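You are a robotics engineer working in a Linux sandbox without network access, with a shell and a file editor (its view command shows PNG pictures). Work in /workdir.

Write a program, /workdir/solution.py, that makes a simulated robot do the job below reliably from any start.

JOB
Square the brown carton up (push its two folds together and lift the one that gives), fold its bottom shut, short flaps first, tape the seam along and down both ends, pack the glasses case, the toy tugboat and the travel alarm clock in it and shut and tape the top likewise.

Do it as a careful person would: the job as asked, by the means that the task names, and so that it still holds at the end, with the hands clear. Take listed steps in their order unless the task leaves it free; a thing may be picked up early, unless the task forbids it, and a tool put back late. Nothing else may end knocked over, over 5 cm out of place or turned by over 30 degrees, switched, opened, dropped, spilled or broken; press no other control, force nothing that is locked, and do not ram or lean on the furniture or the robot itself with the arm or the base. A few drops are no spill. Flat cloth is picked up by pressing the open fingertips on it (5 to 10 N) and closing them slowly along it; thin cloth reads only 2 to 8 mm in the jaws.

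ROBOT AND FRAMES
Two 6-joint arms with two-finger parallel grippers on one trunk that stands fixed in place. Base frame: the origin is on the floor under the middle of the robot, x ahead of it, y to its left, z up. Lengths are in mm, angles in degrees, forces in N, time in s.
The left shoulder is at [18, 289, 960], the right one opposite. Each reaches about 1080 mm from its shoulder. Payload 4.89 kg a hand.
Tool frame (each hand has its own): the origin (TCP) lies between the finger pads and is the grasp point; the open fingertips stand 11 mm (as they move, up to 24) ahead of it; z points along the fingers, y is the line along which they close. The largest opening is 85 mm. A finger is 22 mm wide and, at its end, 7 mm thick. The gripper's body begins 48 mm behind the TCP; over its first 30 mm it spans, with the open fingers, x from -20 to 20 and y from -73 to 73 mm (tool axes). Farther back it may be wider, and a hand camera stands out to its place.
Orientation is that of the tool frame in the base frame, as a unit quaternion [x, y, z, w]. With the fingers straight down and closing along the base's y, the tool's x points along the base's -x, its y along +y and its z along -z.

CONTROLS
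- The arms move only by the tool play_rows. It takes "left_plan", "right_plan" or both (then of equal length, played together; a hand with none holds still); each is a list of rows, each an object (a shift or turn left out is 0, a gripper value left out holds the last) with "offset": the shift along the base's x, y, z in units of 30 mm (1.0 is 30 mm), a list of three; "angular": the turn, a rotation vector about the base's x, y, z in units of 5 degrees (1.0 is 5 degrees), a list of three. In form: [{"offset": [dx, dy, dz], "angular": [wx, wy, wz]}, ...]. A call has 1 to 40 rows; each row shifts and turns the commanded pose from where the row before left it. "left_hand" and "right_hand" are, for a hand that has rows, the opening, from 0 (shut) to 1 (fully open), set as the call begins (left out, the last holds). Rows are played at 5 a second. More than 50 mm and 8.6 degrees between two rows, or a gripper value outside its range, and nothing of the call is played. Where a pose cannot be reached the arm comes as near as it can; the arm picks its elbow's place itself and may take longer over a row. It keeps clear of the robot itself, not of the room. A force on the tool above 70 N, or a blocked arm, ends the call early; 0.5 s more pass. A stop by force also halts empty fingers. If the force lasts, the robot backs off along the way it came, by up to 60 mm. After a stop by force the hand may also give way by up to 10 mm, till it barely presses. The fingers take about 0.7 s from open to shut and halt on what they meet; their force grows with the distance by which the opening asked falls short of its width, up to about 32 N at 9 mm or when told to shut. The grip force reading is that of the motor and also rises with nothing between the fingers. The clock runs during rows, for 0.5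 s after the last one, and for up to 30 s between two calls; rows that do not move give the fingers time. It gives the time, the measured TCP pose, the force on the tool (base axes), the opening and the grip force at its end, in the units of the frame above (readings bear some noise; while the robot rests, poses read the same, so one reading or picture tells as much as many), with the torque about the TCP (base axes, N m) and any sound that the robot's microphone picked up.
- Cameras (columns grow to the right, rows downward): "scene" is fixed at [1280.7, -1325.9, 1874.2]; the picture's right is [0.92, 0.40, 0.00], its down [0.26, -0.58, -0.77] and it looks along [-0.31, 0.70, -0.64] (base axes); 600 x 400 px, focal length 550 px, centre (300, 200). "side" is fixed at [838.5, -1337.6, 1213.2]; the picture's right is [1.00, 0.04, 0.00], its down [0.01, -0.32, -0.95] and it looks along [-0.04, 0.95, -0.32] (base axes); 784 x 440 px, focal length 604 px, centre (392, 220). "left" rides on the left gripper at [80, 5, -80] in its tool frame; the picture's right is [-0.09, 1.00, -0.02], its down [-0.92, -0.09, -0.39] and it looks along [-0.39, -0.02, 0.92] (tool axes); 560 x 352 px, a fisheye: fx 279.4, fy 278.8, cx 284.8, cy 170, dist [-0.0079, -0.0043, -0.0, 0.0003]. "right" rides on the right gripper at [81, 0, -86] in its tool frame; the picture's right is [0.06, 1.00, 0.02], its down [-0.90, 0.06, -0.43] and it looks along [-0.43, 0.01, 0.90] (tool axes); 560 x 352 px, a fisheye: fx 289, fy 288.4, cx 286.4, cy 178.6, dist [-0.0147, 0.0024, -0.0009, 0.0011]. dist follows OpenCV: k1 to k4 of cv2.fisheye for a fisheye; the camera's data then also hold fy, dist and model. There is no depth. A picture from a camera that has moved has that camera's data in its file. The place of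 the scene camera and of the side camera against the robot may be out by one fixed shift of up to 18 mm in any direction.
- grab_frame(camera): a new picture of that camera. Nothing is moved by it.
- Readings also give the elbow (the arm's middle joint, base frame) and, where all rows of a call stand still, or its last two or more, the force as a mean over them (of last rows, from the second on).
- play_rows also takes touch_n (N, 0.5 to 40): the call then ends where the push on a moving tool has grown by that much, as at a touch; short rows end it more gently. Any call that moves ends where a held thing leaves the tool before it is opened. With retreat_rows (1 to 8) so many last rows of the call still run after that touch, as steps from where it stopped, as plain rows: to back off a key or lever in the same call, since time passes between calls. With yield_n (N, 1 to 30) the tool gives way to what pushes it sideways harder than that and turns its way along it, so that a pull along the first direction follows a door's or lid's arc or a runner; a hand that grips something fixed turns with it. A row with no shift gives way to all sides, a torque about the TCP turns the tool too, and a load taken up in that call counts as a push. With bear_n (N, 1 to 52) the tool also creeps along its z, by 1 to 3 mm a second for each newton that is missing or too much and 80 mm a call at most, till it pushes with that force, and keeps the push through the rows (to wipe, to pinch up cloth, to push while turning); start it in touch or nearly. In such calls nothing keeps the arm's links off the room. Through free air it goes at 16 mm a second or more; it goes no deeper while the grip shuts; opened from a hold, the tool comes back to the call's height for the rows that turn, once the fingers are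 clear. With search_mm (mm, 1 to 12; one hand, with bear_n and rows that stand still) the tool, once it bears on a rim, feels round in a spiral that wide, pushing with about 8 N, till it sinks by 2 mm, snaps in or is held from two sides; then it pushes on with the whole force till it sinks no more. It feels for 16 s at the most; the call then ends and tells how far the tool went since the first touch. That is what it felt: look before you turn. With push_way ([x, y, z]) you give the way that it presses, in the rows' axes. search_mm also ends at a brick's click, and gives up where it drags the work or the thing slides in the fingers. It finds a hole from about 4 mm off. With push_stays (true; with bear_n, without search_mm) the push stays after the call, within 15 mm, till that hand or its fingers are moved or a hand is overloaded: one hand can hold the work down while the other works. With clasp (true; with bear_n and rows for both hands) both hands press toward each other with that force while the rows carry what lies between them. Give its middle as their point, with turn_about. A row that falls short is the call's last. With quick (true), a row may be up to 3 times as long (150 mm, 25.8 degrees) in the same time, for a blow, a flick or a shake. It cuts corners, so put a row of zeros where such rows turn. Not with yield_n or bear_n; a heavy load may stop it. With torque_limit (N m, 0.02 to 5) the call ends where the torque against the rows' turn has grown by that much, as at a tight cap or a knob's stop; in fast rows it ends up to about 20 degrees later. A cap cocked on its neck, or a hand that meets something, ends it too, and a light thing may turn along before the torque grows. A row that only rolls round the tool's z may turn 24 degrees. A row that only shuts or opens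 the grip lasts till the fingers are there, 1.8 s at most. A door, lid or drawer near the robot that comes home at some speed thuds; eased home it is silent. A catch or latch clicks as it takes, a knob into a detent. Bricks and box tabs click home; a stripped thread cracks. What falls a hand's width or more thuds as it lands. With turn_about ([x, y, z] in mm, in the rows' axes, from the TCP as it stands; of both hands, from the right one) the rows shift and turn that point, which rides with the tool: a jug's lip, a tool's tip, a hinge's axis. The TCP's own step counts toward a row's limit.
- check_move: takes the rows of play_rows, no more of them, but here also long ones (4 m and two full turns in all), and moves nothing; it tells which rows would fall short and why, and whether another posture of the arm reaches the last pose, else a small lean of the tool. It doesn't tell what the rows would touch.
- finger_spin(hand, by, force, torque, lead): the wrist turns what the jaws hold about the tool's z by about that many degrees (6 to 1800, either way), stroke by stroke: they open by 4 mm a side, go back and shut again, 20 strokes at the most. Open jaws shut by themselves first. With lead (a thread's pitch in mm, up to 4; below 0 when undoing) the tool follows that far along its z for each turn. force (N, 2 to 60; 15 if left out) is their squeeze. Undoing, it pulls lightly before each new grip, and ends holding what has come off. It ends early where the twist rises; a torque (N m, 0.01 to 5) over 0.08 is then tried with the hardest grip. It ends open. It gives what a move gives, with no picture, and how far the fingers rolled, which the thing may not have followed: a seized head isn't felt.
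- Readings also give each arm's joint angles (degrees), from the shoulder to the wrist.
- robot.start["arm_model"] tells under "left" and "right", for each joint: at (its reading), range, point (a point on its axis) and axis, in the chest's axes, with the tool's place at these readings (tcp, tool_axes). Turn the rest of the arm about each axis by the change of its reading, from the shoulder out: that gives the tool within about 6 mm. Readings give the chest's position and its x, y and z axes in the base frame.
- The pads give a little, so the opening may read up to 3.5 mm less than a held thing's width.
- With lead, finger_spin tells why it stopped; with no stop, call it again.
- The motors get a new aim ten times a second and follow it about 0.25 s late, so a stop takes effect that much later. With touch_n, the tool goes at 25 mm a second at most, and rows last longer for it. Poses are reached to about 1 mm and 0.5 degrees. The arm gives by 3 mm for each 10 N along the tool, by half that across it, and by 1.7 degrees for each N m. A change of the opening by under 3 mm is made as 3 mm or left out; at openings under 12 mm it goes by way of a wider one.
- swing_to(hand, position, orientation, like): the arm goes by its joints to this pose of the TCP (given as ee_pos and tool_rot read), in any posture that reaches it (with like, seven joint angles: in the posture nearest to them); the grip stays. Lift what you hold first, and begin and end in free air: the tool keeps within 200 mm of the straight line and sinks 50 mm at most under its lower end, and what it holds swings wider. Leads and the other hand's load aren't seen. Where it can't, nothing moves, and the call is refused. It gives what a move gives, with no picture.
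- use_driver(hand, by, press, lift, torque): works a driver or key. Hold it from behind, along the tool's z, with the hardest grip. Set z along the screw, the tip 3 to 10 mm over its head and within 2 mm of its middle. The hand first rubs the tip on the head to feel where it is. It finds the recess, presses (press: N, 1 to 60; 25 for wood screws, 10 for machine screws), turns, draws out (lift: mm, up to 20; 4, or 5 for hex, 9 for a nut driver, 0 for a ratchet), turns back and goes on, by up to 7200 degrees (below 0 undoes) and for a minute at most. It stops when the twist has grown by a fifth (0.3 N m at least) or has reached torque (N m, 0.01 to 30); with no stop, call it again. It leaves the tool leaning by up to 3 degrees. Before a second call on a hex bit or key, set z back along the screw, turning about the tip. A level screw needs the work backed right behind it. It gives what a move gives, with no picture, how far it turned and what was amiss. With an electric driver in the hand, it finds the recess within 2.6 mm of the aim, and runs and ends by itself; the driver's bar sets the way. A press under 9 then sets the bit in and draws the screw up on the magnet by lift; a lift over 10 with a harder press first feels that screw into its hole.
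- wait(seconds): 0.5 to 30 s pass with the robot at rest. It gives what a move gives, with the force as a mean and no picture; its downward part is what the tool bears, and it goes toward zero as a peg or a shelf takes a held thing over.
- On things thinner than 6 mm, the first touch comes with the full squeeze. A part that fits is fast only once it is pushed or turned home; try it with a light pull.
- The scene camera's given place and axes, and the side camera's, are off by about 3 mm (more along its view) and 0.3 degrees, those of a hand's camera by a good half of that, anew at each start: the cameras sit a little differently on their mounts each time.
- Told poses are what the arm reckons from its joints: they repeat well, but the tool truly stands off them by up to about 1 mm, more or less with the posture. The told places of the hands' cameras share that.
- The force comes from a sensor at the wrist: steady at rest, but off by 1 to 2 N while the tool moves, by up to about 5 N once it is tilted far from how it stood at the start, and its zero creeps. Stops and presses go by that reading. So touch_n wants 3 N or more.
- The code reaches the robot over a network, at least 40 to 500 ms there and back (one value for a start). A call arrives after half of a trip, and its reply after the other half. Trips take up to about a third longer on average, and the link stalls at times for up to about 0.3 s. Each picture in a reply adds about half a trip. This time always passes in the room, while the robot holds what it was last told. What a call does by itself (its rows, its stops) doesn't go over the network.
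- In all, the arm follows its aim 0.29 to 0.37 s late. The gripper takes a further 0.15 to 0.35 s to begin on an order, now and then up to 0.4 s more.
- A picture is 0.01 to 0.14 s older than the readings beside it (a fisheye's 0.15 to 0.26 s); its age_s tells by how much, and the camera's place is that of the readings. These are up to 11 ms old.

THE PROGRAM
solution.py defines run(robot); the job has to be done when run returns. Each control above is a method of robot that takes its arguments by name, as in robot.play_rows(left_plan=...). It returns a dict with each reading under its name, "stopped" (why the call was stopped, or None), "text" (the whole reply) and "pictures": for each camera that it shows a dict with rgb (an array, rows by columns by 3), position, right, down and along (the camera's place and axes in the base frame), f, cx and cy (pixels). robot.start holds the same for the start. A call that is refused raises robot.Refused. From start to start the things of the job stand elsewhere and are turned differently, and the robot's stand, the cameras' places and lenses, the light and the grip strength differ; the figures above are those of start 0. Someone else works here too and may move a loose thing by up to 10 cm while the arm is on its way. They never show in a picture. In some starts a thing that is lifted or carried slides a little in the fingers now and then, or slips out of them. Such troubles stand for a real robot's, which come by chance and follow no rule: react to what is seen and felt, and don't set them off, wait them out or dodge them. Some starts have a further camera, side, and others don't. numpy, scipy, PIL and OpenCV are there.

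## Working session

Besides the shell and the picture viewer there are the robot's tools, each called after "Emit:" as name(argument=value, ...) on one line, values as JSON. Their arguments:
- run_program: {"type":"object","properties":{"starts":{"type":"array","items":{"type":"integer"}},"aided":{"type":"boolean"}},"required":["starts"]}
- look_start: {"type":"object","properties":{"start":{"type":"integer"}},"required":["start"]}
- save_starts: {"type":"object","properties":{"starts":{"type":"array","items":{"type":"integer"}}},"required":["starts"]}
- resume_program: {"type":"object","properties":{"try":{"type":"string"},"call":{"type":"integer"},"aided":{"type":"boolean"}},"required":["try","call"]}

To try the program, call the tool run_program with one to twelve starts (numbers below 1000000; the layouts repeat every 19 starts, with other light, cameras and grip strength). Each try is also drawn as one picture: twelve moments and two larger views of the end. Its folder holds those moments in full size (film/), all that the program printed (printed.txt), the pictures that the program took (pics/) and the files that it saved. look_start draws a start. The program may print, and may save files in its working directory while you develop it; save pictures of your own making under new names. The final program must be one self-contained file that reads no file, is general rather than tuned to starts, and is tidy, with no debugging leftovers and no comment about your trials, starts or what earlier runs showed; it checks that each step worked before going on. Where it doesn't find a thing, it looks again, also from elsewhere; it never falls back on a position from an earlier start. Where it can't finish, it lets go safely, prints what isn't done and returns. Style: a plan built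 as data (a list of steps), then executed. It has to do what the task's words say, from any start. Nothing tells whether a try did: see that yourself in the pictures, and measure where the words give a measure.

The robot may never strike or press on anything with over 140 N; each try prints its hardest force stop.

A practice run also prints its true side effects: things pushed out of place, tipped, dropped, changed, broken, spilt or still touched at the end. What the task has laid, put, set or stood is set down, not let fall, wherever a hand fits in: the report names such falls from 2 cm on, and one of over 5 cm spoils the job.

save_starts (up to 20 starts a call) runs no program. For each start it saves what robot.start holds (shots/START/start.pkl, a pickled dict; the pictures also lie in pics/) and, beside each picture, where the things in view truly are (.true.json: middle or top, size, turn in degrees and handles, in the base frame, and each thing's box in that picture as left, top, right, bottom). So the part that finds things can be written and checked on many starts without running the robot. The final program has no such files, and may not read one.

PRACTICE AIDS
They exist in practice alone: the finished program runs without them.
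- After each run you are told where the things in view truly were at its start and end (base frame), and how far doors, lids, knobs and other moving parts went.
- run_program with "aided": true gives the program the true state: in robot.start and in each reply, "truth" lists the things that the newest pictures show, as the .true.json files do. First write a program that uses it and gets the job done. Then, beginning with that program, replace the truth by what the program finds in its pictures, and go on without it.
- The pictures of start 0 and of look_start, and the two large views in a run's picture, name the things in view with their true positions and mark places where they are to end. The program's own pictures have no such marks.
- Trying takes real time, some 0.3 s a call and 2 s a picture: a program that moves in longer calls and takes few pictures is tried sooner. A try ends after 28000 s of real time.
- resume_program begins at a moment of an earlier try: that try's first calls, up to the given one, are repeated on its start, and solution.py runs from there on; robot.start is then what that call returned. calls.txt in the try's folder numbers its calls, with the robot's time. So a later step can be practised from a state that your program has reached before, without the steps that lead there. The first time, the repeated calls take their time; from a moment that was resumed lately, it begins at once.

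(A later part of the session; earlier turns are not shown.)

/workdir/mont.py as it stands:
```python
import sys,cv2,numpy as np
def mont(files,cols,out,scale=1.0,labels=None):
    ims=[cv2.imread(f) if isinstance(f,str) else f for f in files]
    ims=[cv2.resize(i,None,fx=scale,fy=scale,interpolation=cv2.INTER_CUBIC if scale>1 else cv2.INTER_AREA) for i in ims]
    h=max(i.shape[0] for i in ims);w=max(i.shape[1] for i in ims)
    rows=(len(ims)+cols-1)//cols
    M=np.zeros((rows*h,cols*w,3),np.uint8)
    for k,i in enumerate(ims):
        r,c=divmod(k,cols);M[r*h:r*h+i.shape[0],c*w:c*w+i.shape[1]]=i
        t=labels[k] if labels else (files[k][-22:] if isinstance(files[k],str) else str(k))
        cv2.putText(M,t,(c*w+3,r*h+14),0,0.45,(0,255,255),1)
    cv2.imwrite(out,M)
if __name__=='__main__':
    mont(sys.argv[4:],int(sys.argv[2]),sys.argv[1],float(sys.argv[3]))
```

```bash
cd /workdir && python3 mont.py /tmp/a.png 2 1.0 runs/077_start224/pics/{199_side,220_side,204_left,223_left}.png && sed -n 420,560p src/i_steps.py
```

```text
            except Trouble:
                self.carry_back(before)
                moves = rolling()
            self.reshape(moves, self.work_spot, shape)
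        self.reserved.pop('squaring', None)

    def settle(self, middle, variants, skip, body=None):
        """The number of a manoeuvre's roomiest variant. If the carton has strayed too far for it, it is first carried back."""
        for _ in range(3):
            place = self.places[CARTON]
            rooms = np.array([self.room(np.array([place, self.work_spot]), moves, skip, body) for moves in variants])
            here, there = rooms.max(0)
            if here > np.clip(there - 3, 0, 4) and distance(place, self.work_spot)[0] < 40:
                return rooms[:, 0].argmax()
            if there <= 0:
                break
            self.carry_back(middle)
        raise Trouble('the arms have no room around the carton')

    def fold_short(self, middle):
        self.settle(middle, [folding_short(middle)], [CARTON])
        self.reshape(folding_short(middle), self.places[CARTON], standing(middle, 72))

    def fold_first(self, middle, *shapes):
        if self.shapes[CARTON] is not shapes[self.side > 0]:
            variants = [folding_first(middle, *fold) for fold in FOLDS]
            chosen = self.settle(middle, variants, [CARTON], standing(middle))
            self.side = FOLDS[chosen][1]
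            self.reshape(variants[chosen], self.places[CARTON], shapes[self.side > 0])

    def fold_second(self, middle, shape):
        if self.shapes[CARTON] is not shape:
            variants = [folding_long(middle, hand, -self.side) for hand in HANDS]
            self.reshape(variants[self.settle(middle, variants, [CARTON], standing(middle))], self.places[CARTON], shape)

    def tape(self, middle, shut):
        if self.shapes[CARTON] is shut and self.is_taped(middle + HALF_HEIGHT):
            return
        (hand, grip), = self.fetch(GUN)
        weight = WEIGHTS[self.settle(middle, tapings(middle), [CARTON, GUN], standing(middle, 90, 90))]
        self.forms[CARTON] = [shut, standing(middle, 90, AJAR)]
        self.pick(GUN, hand, grip)
        self.perform(self.places[CARTON], taping(middle, grip, *weight))
        self.rest(OTHER[hand])
        self.put(GUN, hand, grip, self.places[GUN])
        self.locate(CARTON)
        if self.shapes[CARTON] is not shut or not self.is_taped(middle + HALF_HEIGHT):
            raise Trouble('the tape does not hold the seam and both ends')

    def pack(self, name):
        """A thing that is nowhere on the table may have slipped into the carton."""
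        with contextlib.suppress(Unseen):
            holds, shape = self.fetch(name), self.shapes[name]
            hand, grip = holds[self.settle(UPRIGHT, [packing(shape, *hold) for hold in holds], [CARTON, name])]
            self.pick(name, hand, grip)
            self.perform(self.places[CARTON], packing(shape, hand, grip))
        if not self.is_packed(name):
            raise Trouble('the %s is not in the carton' % name)
        del self.forms[name]
        self.things.pop(name, None)
        self.held = None

    def withdraw(self, hand):
        if self.room_gap(self.balls(hand)) < 15:
            self.shift({hand: -25 * self.aim[hand][:3, 2]}, step=10)
        for _ in range(5):
            if self.room_gap(self.balls(hand)) < 15:
                self.shift({hand: 45 * Z}, step=15)
        if self.held and hand == self.held[1]:
            name, _, grip = self.held
            if len(self.load[hand]):
                self.grip(hand, 0)
                if self.opening(hand) > (2 if name == CARTON else 10):
                    self.perform(self.places[name], putting(self.shapes[name], hand, grip)[1:])
            self.load[hand], self.held = NOTHING, None
            self.note(name, self.places[name])
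        self.rest(hand)

    def let_go(self):
        """Takes both hands back as well as can be, and lays what one of them still holds where it was taken from."""
        for hand in 3 * sorted(HANDS, key=lambda each: len(self.load[each])):
                self.withdraw(hand)

    def attempt(self, text, step, *arguments):
        """Takes a step; whatever goes wrong, lets go and takes it again. Returns whether it worked."""
        for count in range(TRIES):
            try:
                if self.held:
                    raise Trouble('the %s is still in the %s hand' % self.held[:2])
                if count and self.work_spot is not None:
                    self.locate(CARTON)
                step(self, *arguments)
                return True
            except Exception as trouble:
                print('Could not %s: %s.' % (text, str(trouble).split(';')[0]))
                troubled(self, str(trouble).split(';')[0])  # DEBUG
                self.let_go()
        return False


def closing(side, middle):
    return [('fold the short %s flaps' % side, Packer.fold_short, middle),
            ('fold the first long %s flap' % side, Packer.fold_first, middle,
             standing(middle, 85, AJAR, 0), standing(middle, 85, 0, AJAR)),
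            ('fold the second long %s flap' % side, Packer.fold_second, middle, standing(middle, 90, AJAR)),
            ('tape the ' + side, Packer.tape, middle, closed(middle))]


PLAN = [
    ('find the table and the things on it', Packer.survey),
    ('choose where to work', Packer.choose_spots),
    ('put aside what is in the way', Packer.clear_spots),
    ('slide the carton within reach of both hands', Packer.slide_carton),
    ('bring the tape gun within reach', Packer.fetch_gun),
    ('square the carton up', Packer.square, lying(UPENDED, UPENDED)),
    ('turn its bottom up', Packer.roll_over, LYING, UPENDED, standing(UPENDED)),
    *closing('bottom', UPENDED),
    ('lay the carton on its side', Packer.roll_over, UPENDED, LYING, lying(UPENDED, HALF_HEIGHT)),
    ('stand it on its bottom', Packer.roll_over, LYING, UPRIGHT, standing(UPRIGHT)),
    *[('pack the ' + name, Packer.pack, name) for name in GOODS],
    *closing('top', UPRIGHT),
    ('take the hands clear', Packer.rest, *HANDS)]


def run(robot):
    packer = Packer(robot)
    for number, step in enumerate(PLAN):
        if not packer.attempt(*step):
            print('Not done: %s.' % '; '.join(text for text, *_ in PLAN[number:-1] or [step]))
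            return
    print('The carton is packed, shut and taped.')
```

View /tmp/a.png

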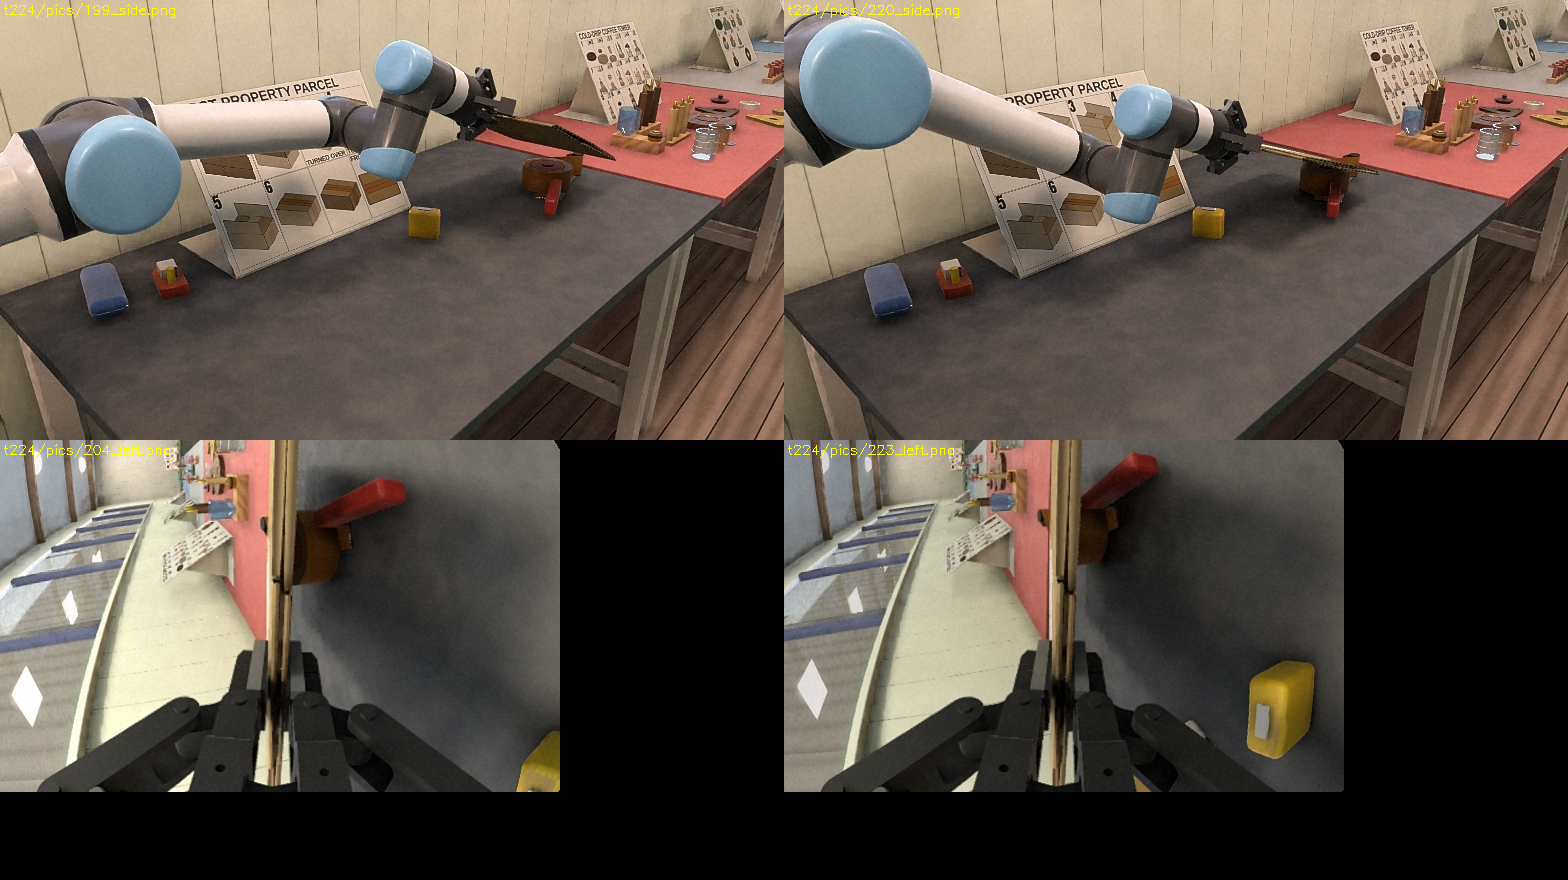

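```bash
cd /workdir && python3 -c "
from PIL import Image
a=[Image.open('runs/077_start224/pics/%s_side.png'%n).crop((460,110,640,240)).resize((720,520),Image.LANCZOS) for n in (199,220)]
o=Image.new('RGB',(720,1040)); o.paste(a[0],(0,0)); o.paste(a[1],(0,520)); o.save('/tmp/a.png')"
```

```text
(no output)
```

View /tmp/a.png

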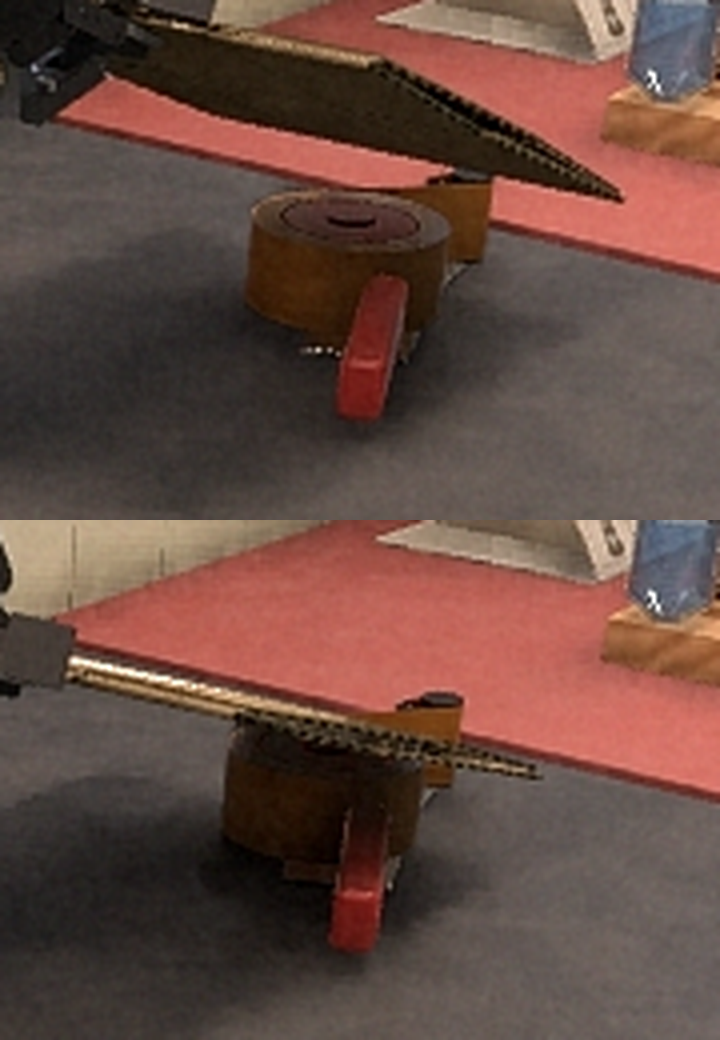

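```bash
cd /workdir && cat src/b_arm.py src/c_motion.py
```

```text
# ---------------------------------------------------------------- arm model

MIRROR = {'left': -1, 'right': 1}
LIMITS = np.array([[-120, 120], [-80, 108], [5, 161], [-62, 269], [12, 166], [-171, 171]], float)
UPPER_ARM, FOREARM, OFFSET, LINK, HAND = 425.0, 392.2, 134.0, 100.0, 242.0
STROKE, EASY_BEND = 85.0, 135.0
BODY = [(frame((30, 0, 772)), np.array([140, 550, 25])), (frame((-80, 0, 1300)), np.array([30, 30, 600]))]
ROOT, MIDDLE, FAR_END, RIDING = slice(0, 11), slice(11, 24), slice(25, None), slice(35, None)
ARM, MOVING, LINKS = slice(0, 35), slice(8, None), slice(8, 35)
OWN_MARGIN = 22.0
NOTHING = np.zeros((0, 4))


def shoulder(hand):
    return np.array([60.0, -420.0 * MIRROR[hand], 960.0])


def skeleton(hand, q):
    """Lateral axis, elbow, two wrist centres and tool pose for joint angles q (..., 6)."""
    m = MIRROR[hand]
    q1, q2, q3, q4, q5, q6 = np.moveaxis(np.asarray(q, float)[..., None], -2, 0)
    ahead = cos(q1) * X + sin(m * q1) * Y
    lateral = m * np.cross(Z, ahead)
    elbow = shoulder(hand) + UPPER_ARM * (sin(q2) * ahead + cos(q2) * Z)
    wrist = elbow + FOREARM * (sin(q2 + q3) * ahead + cos(q2 + q3) * Z)
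    pitch = q2 + q3 - q4
    link = cos(pitch) * ahead - sin(pitch) * Z
    z = lateral * cos(q5) - (sin(pitch) * ahead + cos(pitch) * Z) * sin(q5)
    x = -link * cos(q6) - np.cross(z, link) * sin(m * q6)
    hub = wrist + OFFSET * lateral + LINK * link
    pose = np.zeros(z.shape[:-1] + (4, 4))
    pose[..., :3, :], pose[..., 3, 3] = np.stack([x, np.cross(z, x), z, hub + HAND * z], -1), 1
    return lateral, elbow, wrist, hub, pose


def joints_for(hand, poses):
    """Joint angles (elbow up) for tool poses; NaN where a pose is too far."""
    poses, m = np.asarray(poses), MIRROR[hand]
    x, z = poses[..., :3, 0], poses[..., :3, 2]
    d = poses[..., :3, 3] - HAND * z - shoulder(hand)
    with np.errstate(invalid='ignore'):
        r = np.sqrt(d[..., 0] ** 2 + d[..., 1] ** 2 - OFFSET ** 2)
        heading = np.arctan2(d[..., 1], d[..., 0]) - np.arctan2(m * OFFSET, r)
        ahead = np.stack([np.cos(heading), np.sin(heading), 0 * heading], -1)
        q5 = np.arccos(np.clip(m * (np.cross(Z, ahead) * z).sum(-1), -1, 1))
        pitch = np.arctan2(-(z * ahead).sum(-1), -z[..., 2])
        link = np.cos(pitch)[..., None] * ahead - np.sin(pitch)[..., None] * Z
        r, h = r - LINK * np.cos(pitch), d[..., 2] + LINK * np.sin(pitch)
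        q3 = np.arccos((r ** 2 + h ** 2 - UPPER_ARM ** 2 - FOREARM ** 2) / (2 * UPPER_ARM * FOREARM))
        q2 = np.arctan2(r, h) - np.arctan2(FOREARM * np.sin(q3), UPPER_ARM + FOREARM * np.cos(q3))
        q6 = m * np.arctan2((np.cross(x, link) * z).sum(-1), -(link * x).sum(-1))
        q = np.degrees(np.stack([m * heading, q2, q3, q2 + q3 - pitch, q5, q6], -1))
        q[..., 3] = (q[..., 3] + 76) % 360 - 76
    return q


def joint_room(q):
    """Degrees left to the nearest joint limit; negative where a pose can't be reached."""
    return np.nan_to_num(np.minimum(q - LIMITS[:, 0], LIMITS[:, 1] - q), nan=-99).min(-1)


def fingertip(opening):
    """How far the fingertips stand ahead of the TCP."""
    return float(np.interp(opening, [0, 29, 51, 68, 85], [24.5, 24, 21, 17, 11]))


def hand_balls(opening):
    """Spheres (x, y, z, radius) over the gripper and its camera, in the tool frame."""
    half, tip, knuckle = opening / 2, fingertip(opening), 44 + opening * 0.15
    finger = [(half + 3, tip - 10, 11), (half + 6, tip - 28, 14), (half + 12, tip - 46, 19),
              (knuckle, -55, 21), (knuckle - 4, -80, 21)]
    return np.array([(0, 0, -72, 28), (0, 0, -105, 40), (0, 0, -140, 41), (-36, 0, -102, 28), (82, 0, -98, 32),
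                     (55, 0, -118, 22)] + [(0, side * y, z, r) for y, z, r in finger for side in (-1, 1)], float)


def arm_balls(hand, q, riding):
    """Centres (..., n, 3) and radii of spheres along an arm and on what rides with its tool."""
    n, elbow, wrist, hub, pose = skeleton(hand, q)
    top, z, bend = shoulder(hand) + 0 * n, pose[..., :3, 2], wrist + OFFSET * n
    links = [(top - 110 * Z, top + 10 * Z, 3, 66), (top + 80 * n, top + 150 * n, 2, 66),
             (top + 138 * n, elbow + 138 * n, 8, 54), (elbow + 20 * n, elbow + 150 * n, 3, 64),
             (elbow + 7 * n, wrist + 7 * n, 9, 44), (wrist - 15 * n, bend, 4, 46),
             (bend - 0.15 * (hub - bend), hub, 3, 46), (hub - 20 * z, hub + 70 * z, 3, 45)]
    centres = np.stack([a + (b - a) * t for a, b, count, _ in links for t in np.linspace(0, 1, count)], -2)
    radii = [radius for _, _, count, radius in links for _ in range(count)]
    return np.concatenate([centres, spread(pose, riding[:, :3])], -2), np.concatenate([radii, riding[:, 3]])


def part(balls, which):
    return balls[0][..., which, :], balls[1][which]


def box_gap(balls, box):
    (centres, radii), (pose, half) = balls, box
    d = np.abs((centres - pose[:3, 3]) @ pose[:3, :3]) - half
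    return (np.linalg.norm(np.maximum(d, 0), axis=-1) + np.minimum(d.max(-1), 0) - radii).min(-1)


def ball_gap(one, two):
    a, b = one[0], two[0]
    square = (a * a).sum(-1)[..., :, None] + (b * b).sum(-1)[..., None, :] - 2 * a @ np.swapaxes(b, -1, -2)
    return (np.sqrt(np.maximum(square, 0)) - one[1][:, None] - two[1]).min((-1, -2))


def own_gap(balls):
    """Room between an arm's far end and the rest of the robot, less the margin its controller keeps."""
    end = part(balls, FAR_END)
    gaps = [ball_gap(end, part(balls, ROOT)), ball_gap(part(balls, RIDING), part(balls, MIDDLE))]
    return np.min(gaps + [box_gap(end, box) - OWN_MARGIN for box in BODY], 0) - OWN_MARGIN


def link_gap(one, two):
    """Room between each arm's links and the other arm, less the margin that the controller keeps."""
    pairs = (ARM, ARM, 30), (ARM, RIDING, 13), (RIDING, ARM, 13)
    return np.min([ball_gap(part(one, a), part(two, b)) - margin for a, b, margin in pairs], 0)


def mutual_gap(one, two):
    return np.minimum(link_gap(one, two), ball_gap(part(one, RIDING), part(two, RIDING)))


def find_route(start, goal, is_free):
    """A short chain of joint postures from start to goal whose links are free (two random trees)."""
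    def is_open(a, b):
        return is_free(np.linspace(a, b, int(np.abs((b - a) * weight).max() / 1.5) + 2))

    def climb(tree, k):
        return [tree[k][0]] + (climb(tree, tree[k][1]) if k else [])

    weight = np.array([1, 1, 0.7, 0.4, 0.35, 0.25])
    random = np.random.default_rng(0)
    low = np.maximum(np.minimum(start, goal) - 45, LIMITS[:, 0])
    high = np.minimum(np.maximum(start, goal) + 45, LIMITS[:, 1])
    trees, chain = [[(start, 0)], [(goal, 0)]], [start, goal] if is_open(start, goal) else None
    for attempt in range(0 if chain else 2500):
        target, tips = random.uniform(low, high), []
        for tree in trees if attempt % 2 else trees[::-1]:
            k = int(np.argmin(np.linalg.norm((np.array([q for q, _ in tree]) - target) * weight, axis=1)))
            way = target - tree[k][0]
            if not tips:
                target = tree[k][0] + way * min(1, random.uniform(3, 20) / np.linalg.norm(way * weight))
            if is_open(tree[k][0], target):
                tree.append((target, k))
                tips.append(target)
            else:
                break
        if len(tips) == 2:
            chain = climb(trees[0], len(trees[0]) - 1)[::-1] + climb(trees[1], len(trees[1]) - 1)[1:]
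            break
    if chain is None:
        return None
    for _ in range(60 if len(chain) > 2 else 0):
        i, j = sorted(random.choice(len(chain) - 1, 2, replace=False))
        a, b = (chain[k] + (chain[k + 1] - chain[k]) * random.random() for k in (i, j))
        if is_open(a, b):
            chain[i + 1:j + 1] = [a, b]
    return chain


# ---------------------------------------------------------------- moving the arms

HALF_TABLE = np.array([600, 350])


class Arms:
    """Drives both arms, and keeps them clear of each other, the table and the boxes in `things`."""

    def __init__(self, robot):
        self.robot = robot
        self.reply = robot.wait(seconds=0.5)
        self.aim = {hand: self.pose(hand) for hand in HANDS}
        self.load = {hand: NOTHING for hand in HANDS}
        self.table, self.top = 0.0, None
        self.things = {}
        self.sounds = []

    def pose(self, hand):
        return frame(self.reply[hand + '_ee_pos'], Rotation.from_quat(self.reply[hand + '_tool_rot']).as_matrix())

    def joints(self, hand):
        return np.delete(np.array(self.reply[hand + '_joint angles'], float), 2)

    def opening(self, hand):
        return self.reply[hand + '_opening']

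    def force(self, hand):
        return np.array(self.reply.get(hand + '_mean force') or self.reply[hand + '_contact_force'], float)

    def forces(self):
        return {hand: self.force(hand) for hand in HANDS}

    def balls(self, hand, q=None, opening=None):
        riding = np.vstack([hand_balls(self.opening(hand) if opening is None else opening), self.load[hand]])
        return arm_balls(hand, self.joints(hand) if q is None else q, riding)

    def boxes(self, skip):
        return [box for name, box in self.things.items() if name not in skip]

    def room_gap(self, balls):
        moving = part(balls, MOVING)
        gaps = [box_gap(moving, box) for box in self.things.values()]
        return np.min(gaps + [(moving[0][..., 2] - moving[1]).min(-1) - self.table], 0)

    def gap(self, hand, q, opening):
        balls = self.balls(hand, q, opening)
        return np.min([own_gap(balls), mutual_gap(balls, self.balls(OTHER[hand])), self.room_gap(balls)], 0)

    def on_table(self, points):
        """How far points lie within the table's edges."""
        return (HALF_TABLE - np.abs(apply(inv(self.top), points)[..., :2])).min(-1)

    def cover(self, hand, q):
        """A measure of how far a hand's load is within the table's edges, and how low."""
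        middle = spread(skeleton(hand, q)[-1], self.load[hand][:, :3]).mean(-2)
        return np.minimum(self.on_table(middle), self.table + 450 - middle[..., 2]) / 3

    def wait(self, seconds):
        self.reply = self.robot.wait(seconds=seconds)

    def play(self, ways, step=40, rest=2, grips=None, **options):
        """Moves hands together through their lists of poses. Returns whether a touch ended the move."""
        ways = {hand: way if isinstance(way, list) else [way] for hand, way in ways.items()}
        rows = {hand: [self.aim[hand]] for hand in ways}
        for goals in zip(*ways.values()):
            spans = [distance(rows[hand][-1], goal) for hand, goal in zip(ways, goals)]
            count = max(max(1, math.ceil(length / step), math.ceil(angle / min(8, step / 2))) for length, angle in spans)
            for hand, goal in zip(ways, goals):
                rows[hand] += between(rows[hand][-1], goal, count)
        rows = {hand: poses[1:] + poses[-1:] * rest for hand, poses in rows.items()}
        while all(rows.values()):
            plans = {hand + '_plan': as_rows(self.aim[hand], poses[:40]) for hand, poses in rows.items()}
            openings = {hand + '_hand': width / STROKE for hand, width in (grips or {}).items()}
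            self.reply = self.robot.play_rows(**plans, **openings, **options)
            self.sounds += re.findall('heard: (.*)', self.reply['text'])
            stop, short = self.reply['stopped'] or '', re.search('.*out of reach.*', self.reply['text'])
            for hand, poses in rows.items():
                self.aim[hand] = self.pose(hand) if stop or short else poses[:40][-1]
            if short:
                raise Trouble(short.group())
            if 'held thing left' in stop and not any(len(self.load[hand]) for hand in ways):
                done = int(re.search(r'row (\d+)', stop).group(1)) - 1
                rows = {hand: between(self.aim[hand], poses[done], 3) + poses[done + 1:] for hand, poses in rows.items()}
            elif 'as much as was asked' in stop:
                return True
            elif stop:
                raise Trouble(stop)
            else:
                rows = {hand: poses[40:] for hand, poses in rows.items()}
        return False

    def shift(self, ways, **options):
        return self.play({hand: moved(self.aim[hand], by) for hand, by in ways.items()}, **options)

    def press(self, ways, force, stiffness, zero):
        """Edges hands along their ways until they push with about that force more than `zero`."""
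        gone, step, slack = 0, 0, 0.4 + 0.08 * force
        for _ in range(24):
            missing = force - np.mean([(zero[hand] - self.force(hand)) @ way for hand, way in ways.items()])
            if -slack < missing < 0.4 + 0.08 * force:
                return
            if missing * step < 0:
                stiffness, slack = 1.4 * stiffness, 2 * slack
            step = np.clip(missing / stiffness, -7, 7)
            gone += step
            if abs(gone) > 32:
                break
            self.shift({hand: step * way for hand, way in ways.items()}, step=3.5, rest=3)
        raise Trouble('the %s hand does not feel what it should press on' % ' and the '.join(ways))

    def grip(self, hand, width):
        self.play({hand: self.aim[hand]}, rest=6, grips={hand: width})

    def travel(self, hand, goal, opening=None, margin=25):
        """Takes one hand through free air to a pose; a load stays low and over the table if it can."""
        def keeps(measure, at_ends, q):
            away = np.abs(q[:, None] - ends).max(-1)
            return np.all(measure > np.minimum((at_ends - 2 + 0.6 * away).min(-1), margin))

        def is_free(q):
            return keeps(self.gap(hand, q, widest), gaps, q)

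        def is_careful(q):
            return keeps(self.cover(hand, q), self.cover(hand, ends), q) and is_free(q)

        ends = np.array([self.joints(hand), joints_for(hand, goal)])
        if joint_room(ends[1]) < 0:
            raise Trouble('the %s hand cannot reach %s' % (hand, goal[:3, 3].round()))
        widest = max(self.opening(hand), opening or 0)
        gaps = self.gap(hand, ends, widest)
        if gaps[1] < 0:
            raise Trouble('there is no room for the %s arm at %s' % (hand, goal[:3, 3].round()))
        chain = find_route(*ends, is_careful) if len(self.load[hand]) else None
        chain = chain or find_route(*ends, is_free)
        if chain is None:
            raise Trouble('the %s arm finds no way to %s' % (hand, goal[:3, 3].round()))
        postures = [q for a, b in zip(chain, chain[1:]) for q in np.linspace(a, b, int(np.abs(b - a).max() / 4) + 2)[1:]]
        way = list(skeleton(hand, np.array(postures))[-1][:-1]) + [goal]
        self.play({hand: way}, step=45, grips=None if opening is None else {hand: opening})


def as_rows(start, poses):
    return [{'offset': ((b - a)[:3, 3] / 30).tolist(),
             'angular': (Rotation.from_matrix(b[:3, :3] @ a[:3, :3].T).as_rotvec(degrees=True) / 5).tolist()}
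            for a, b in zip([start] + poses, poses)]
```

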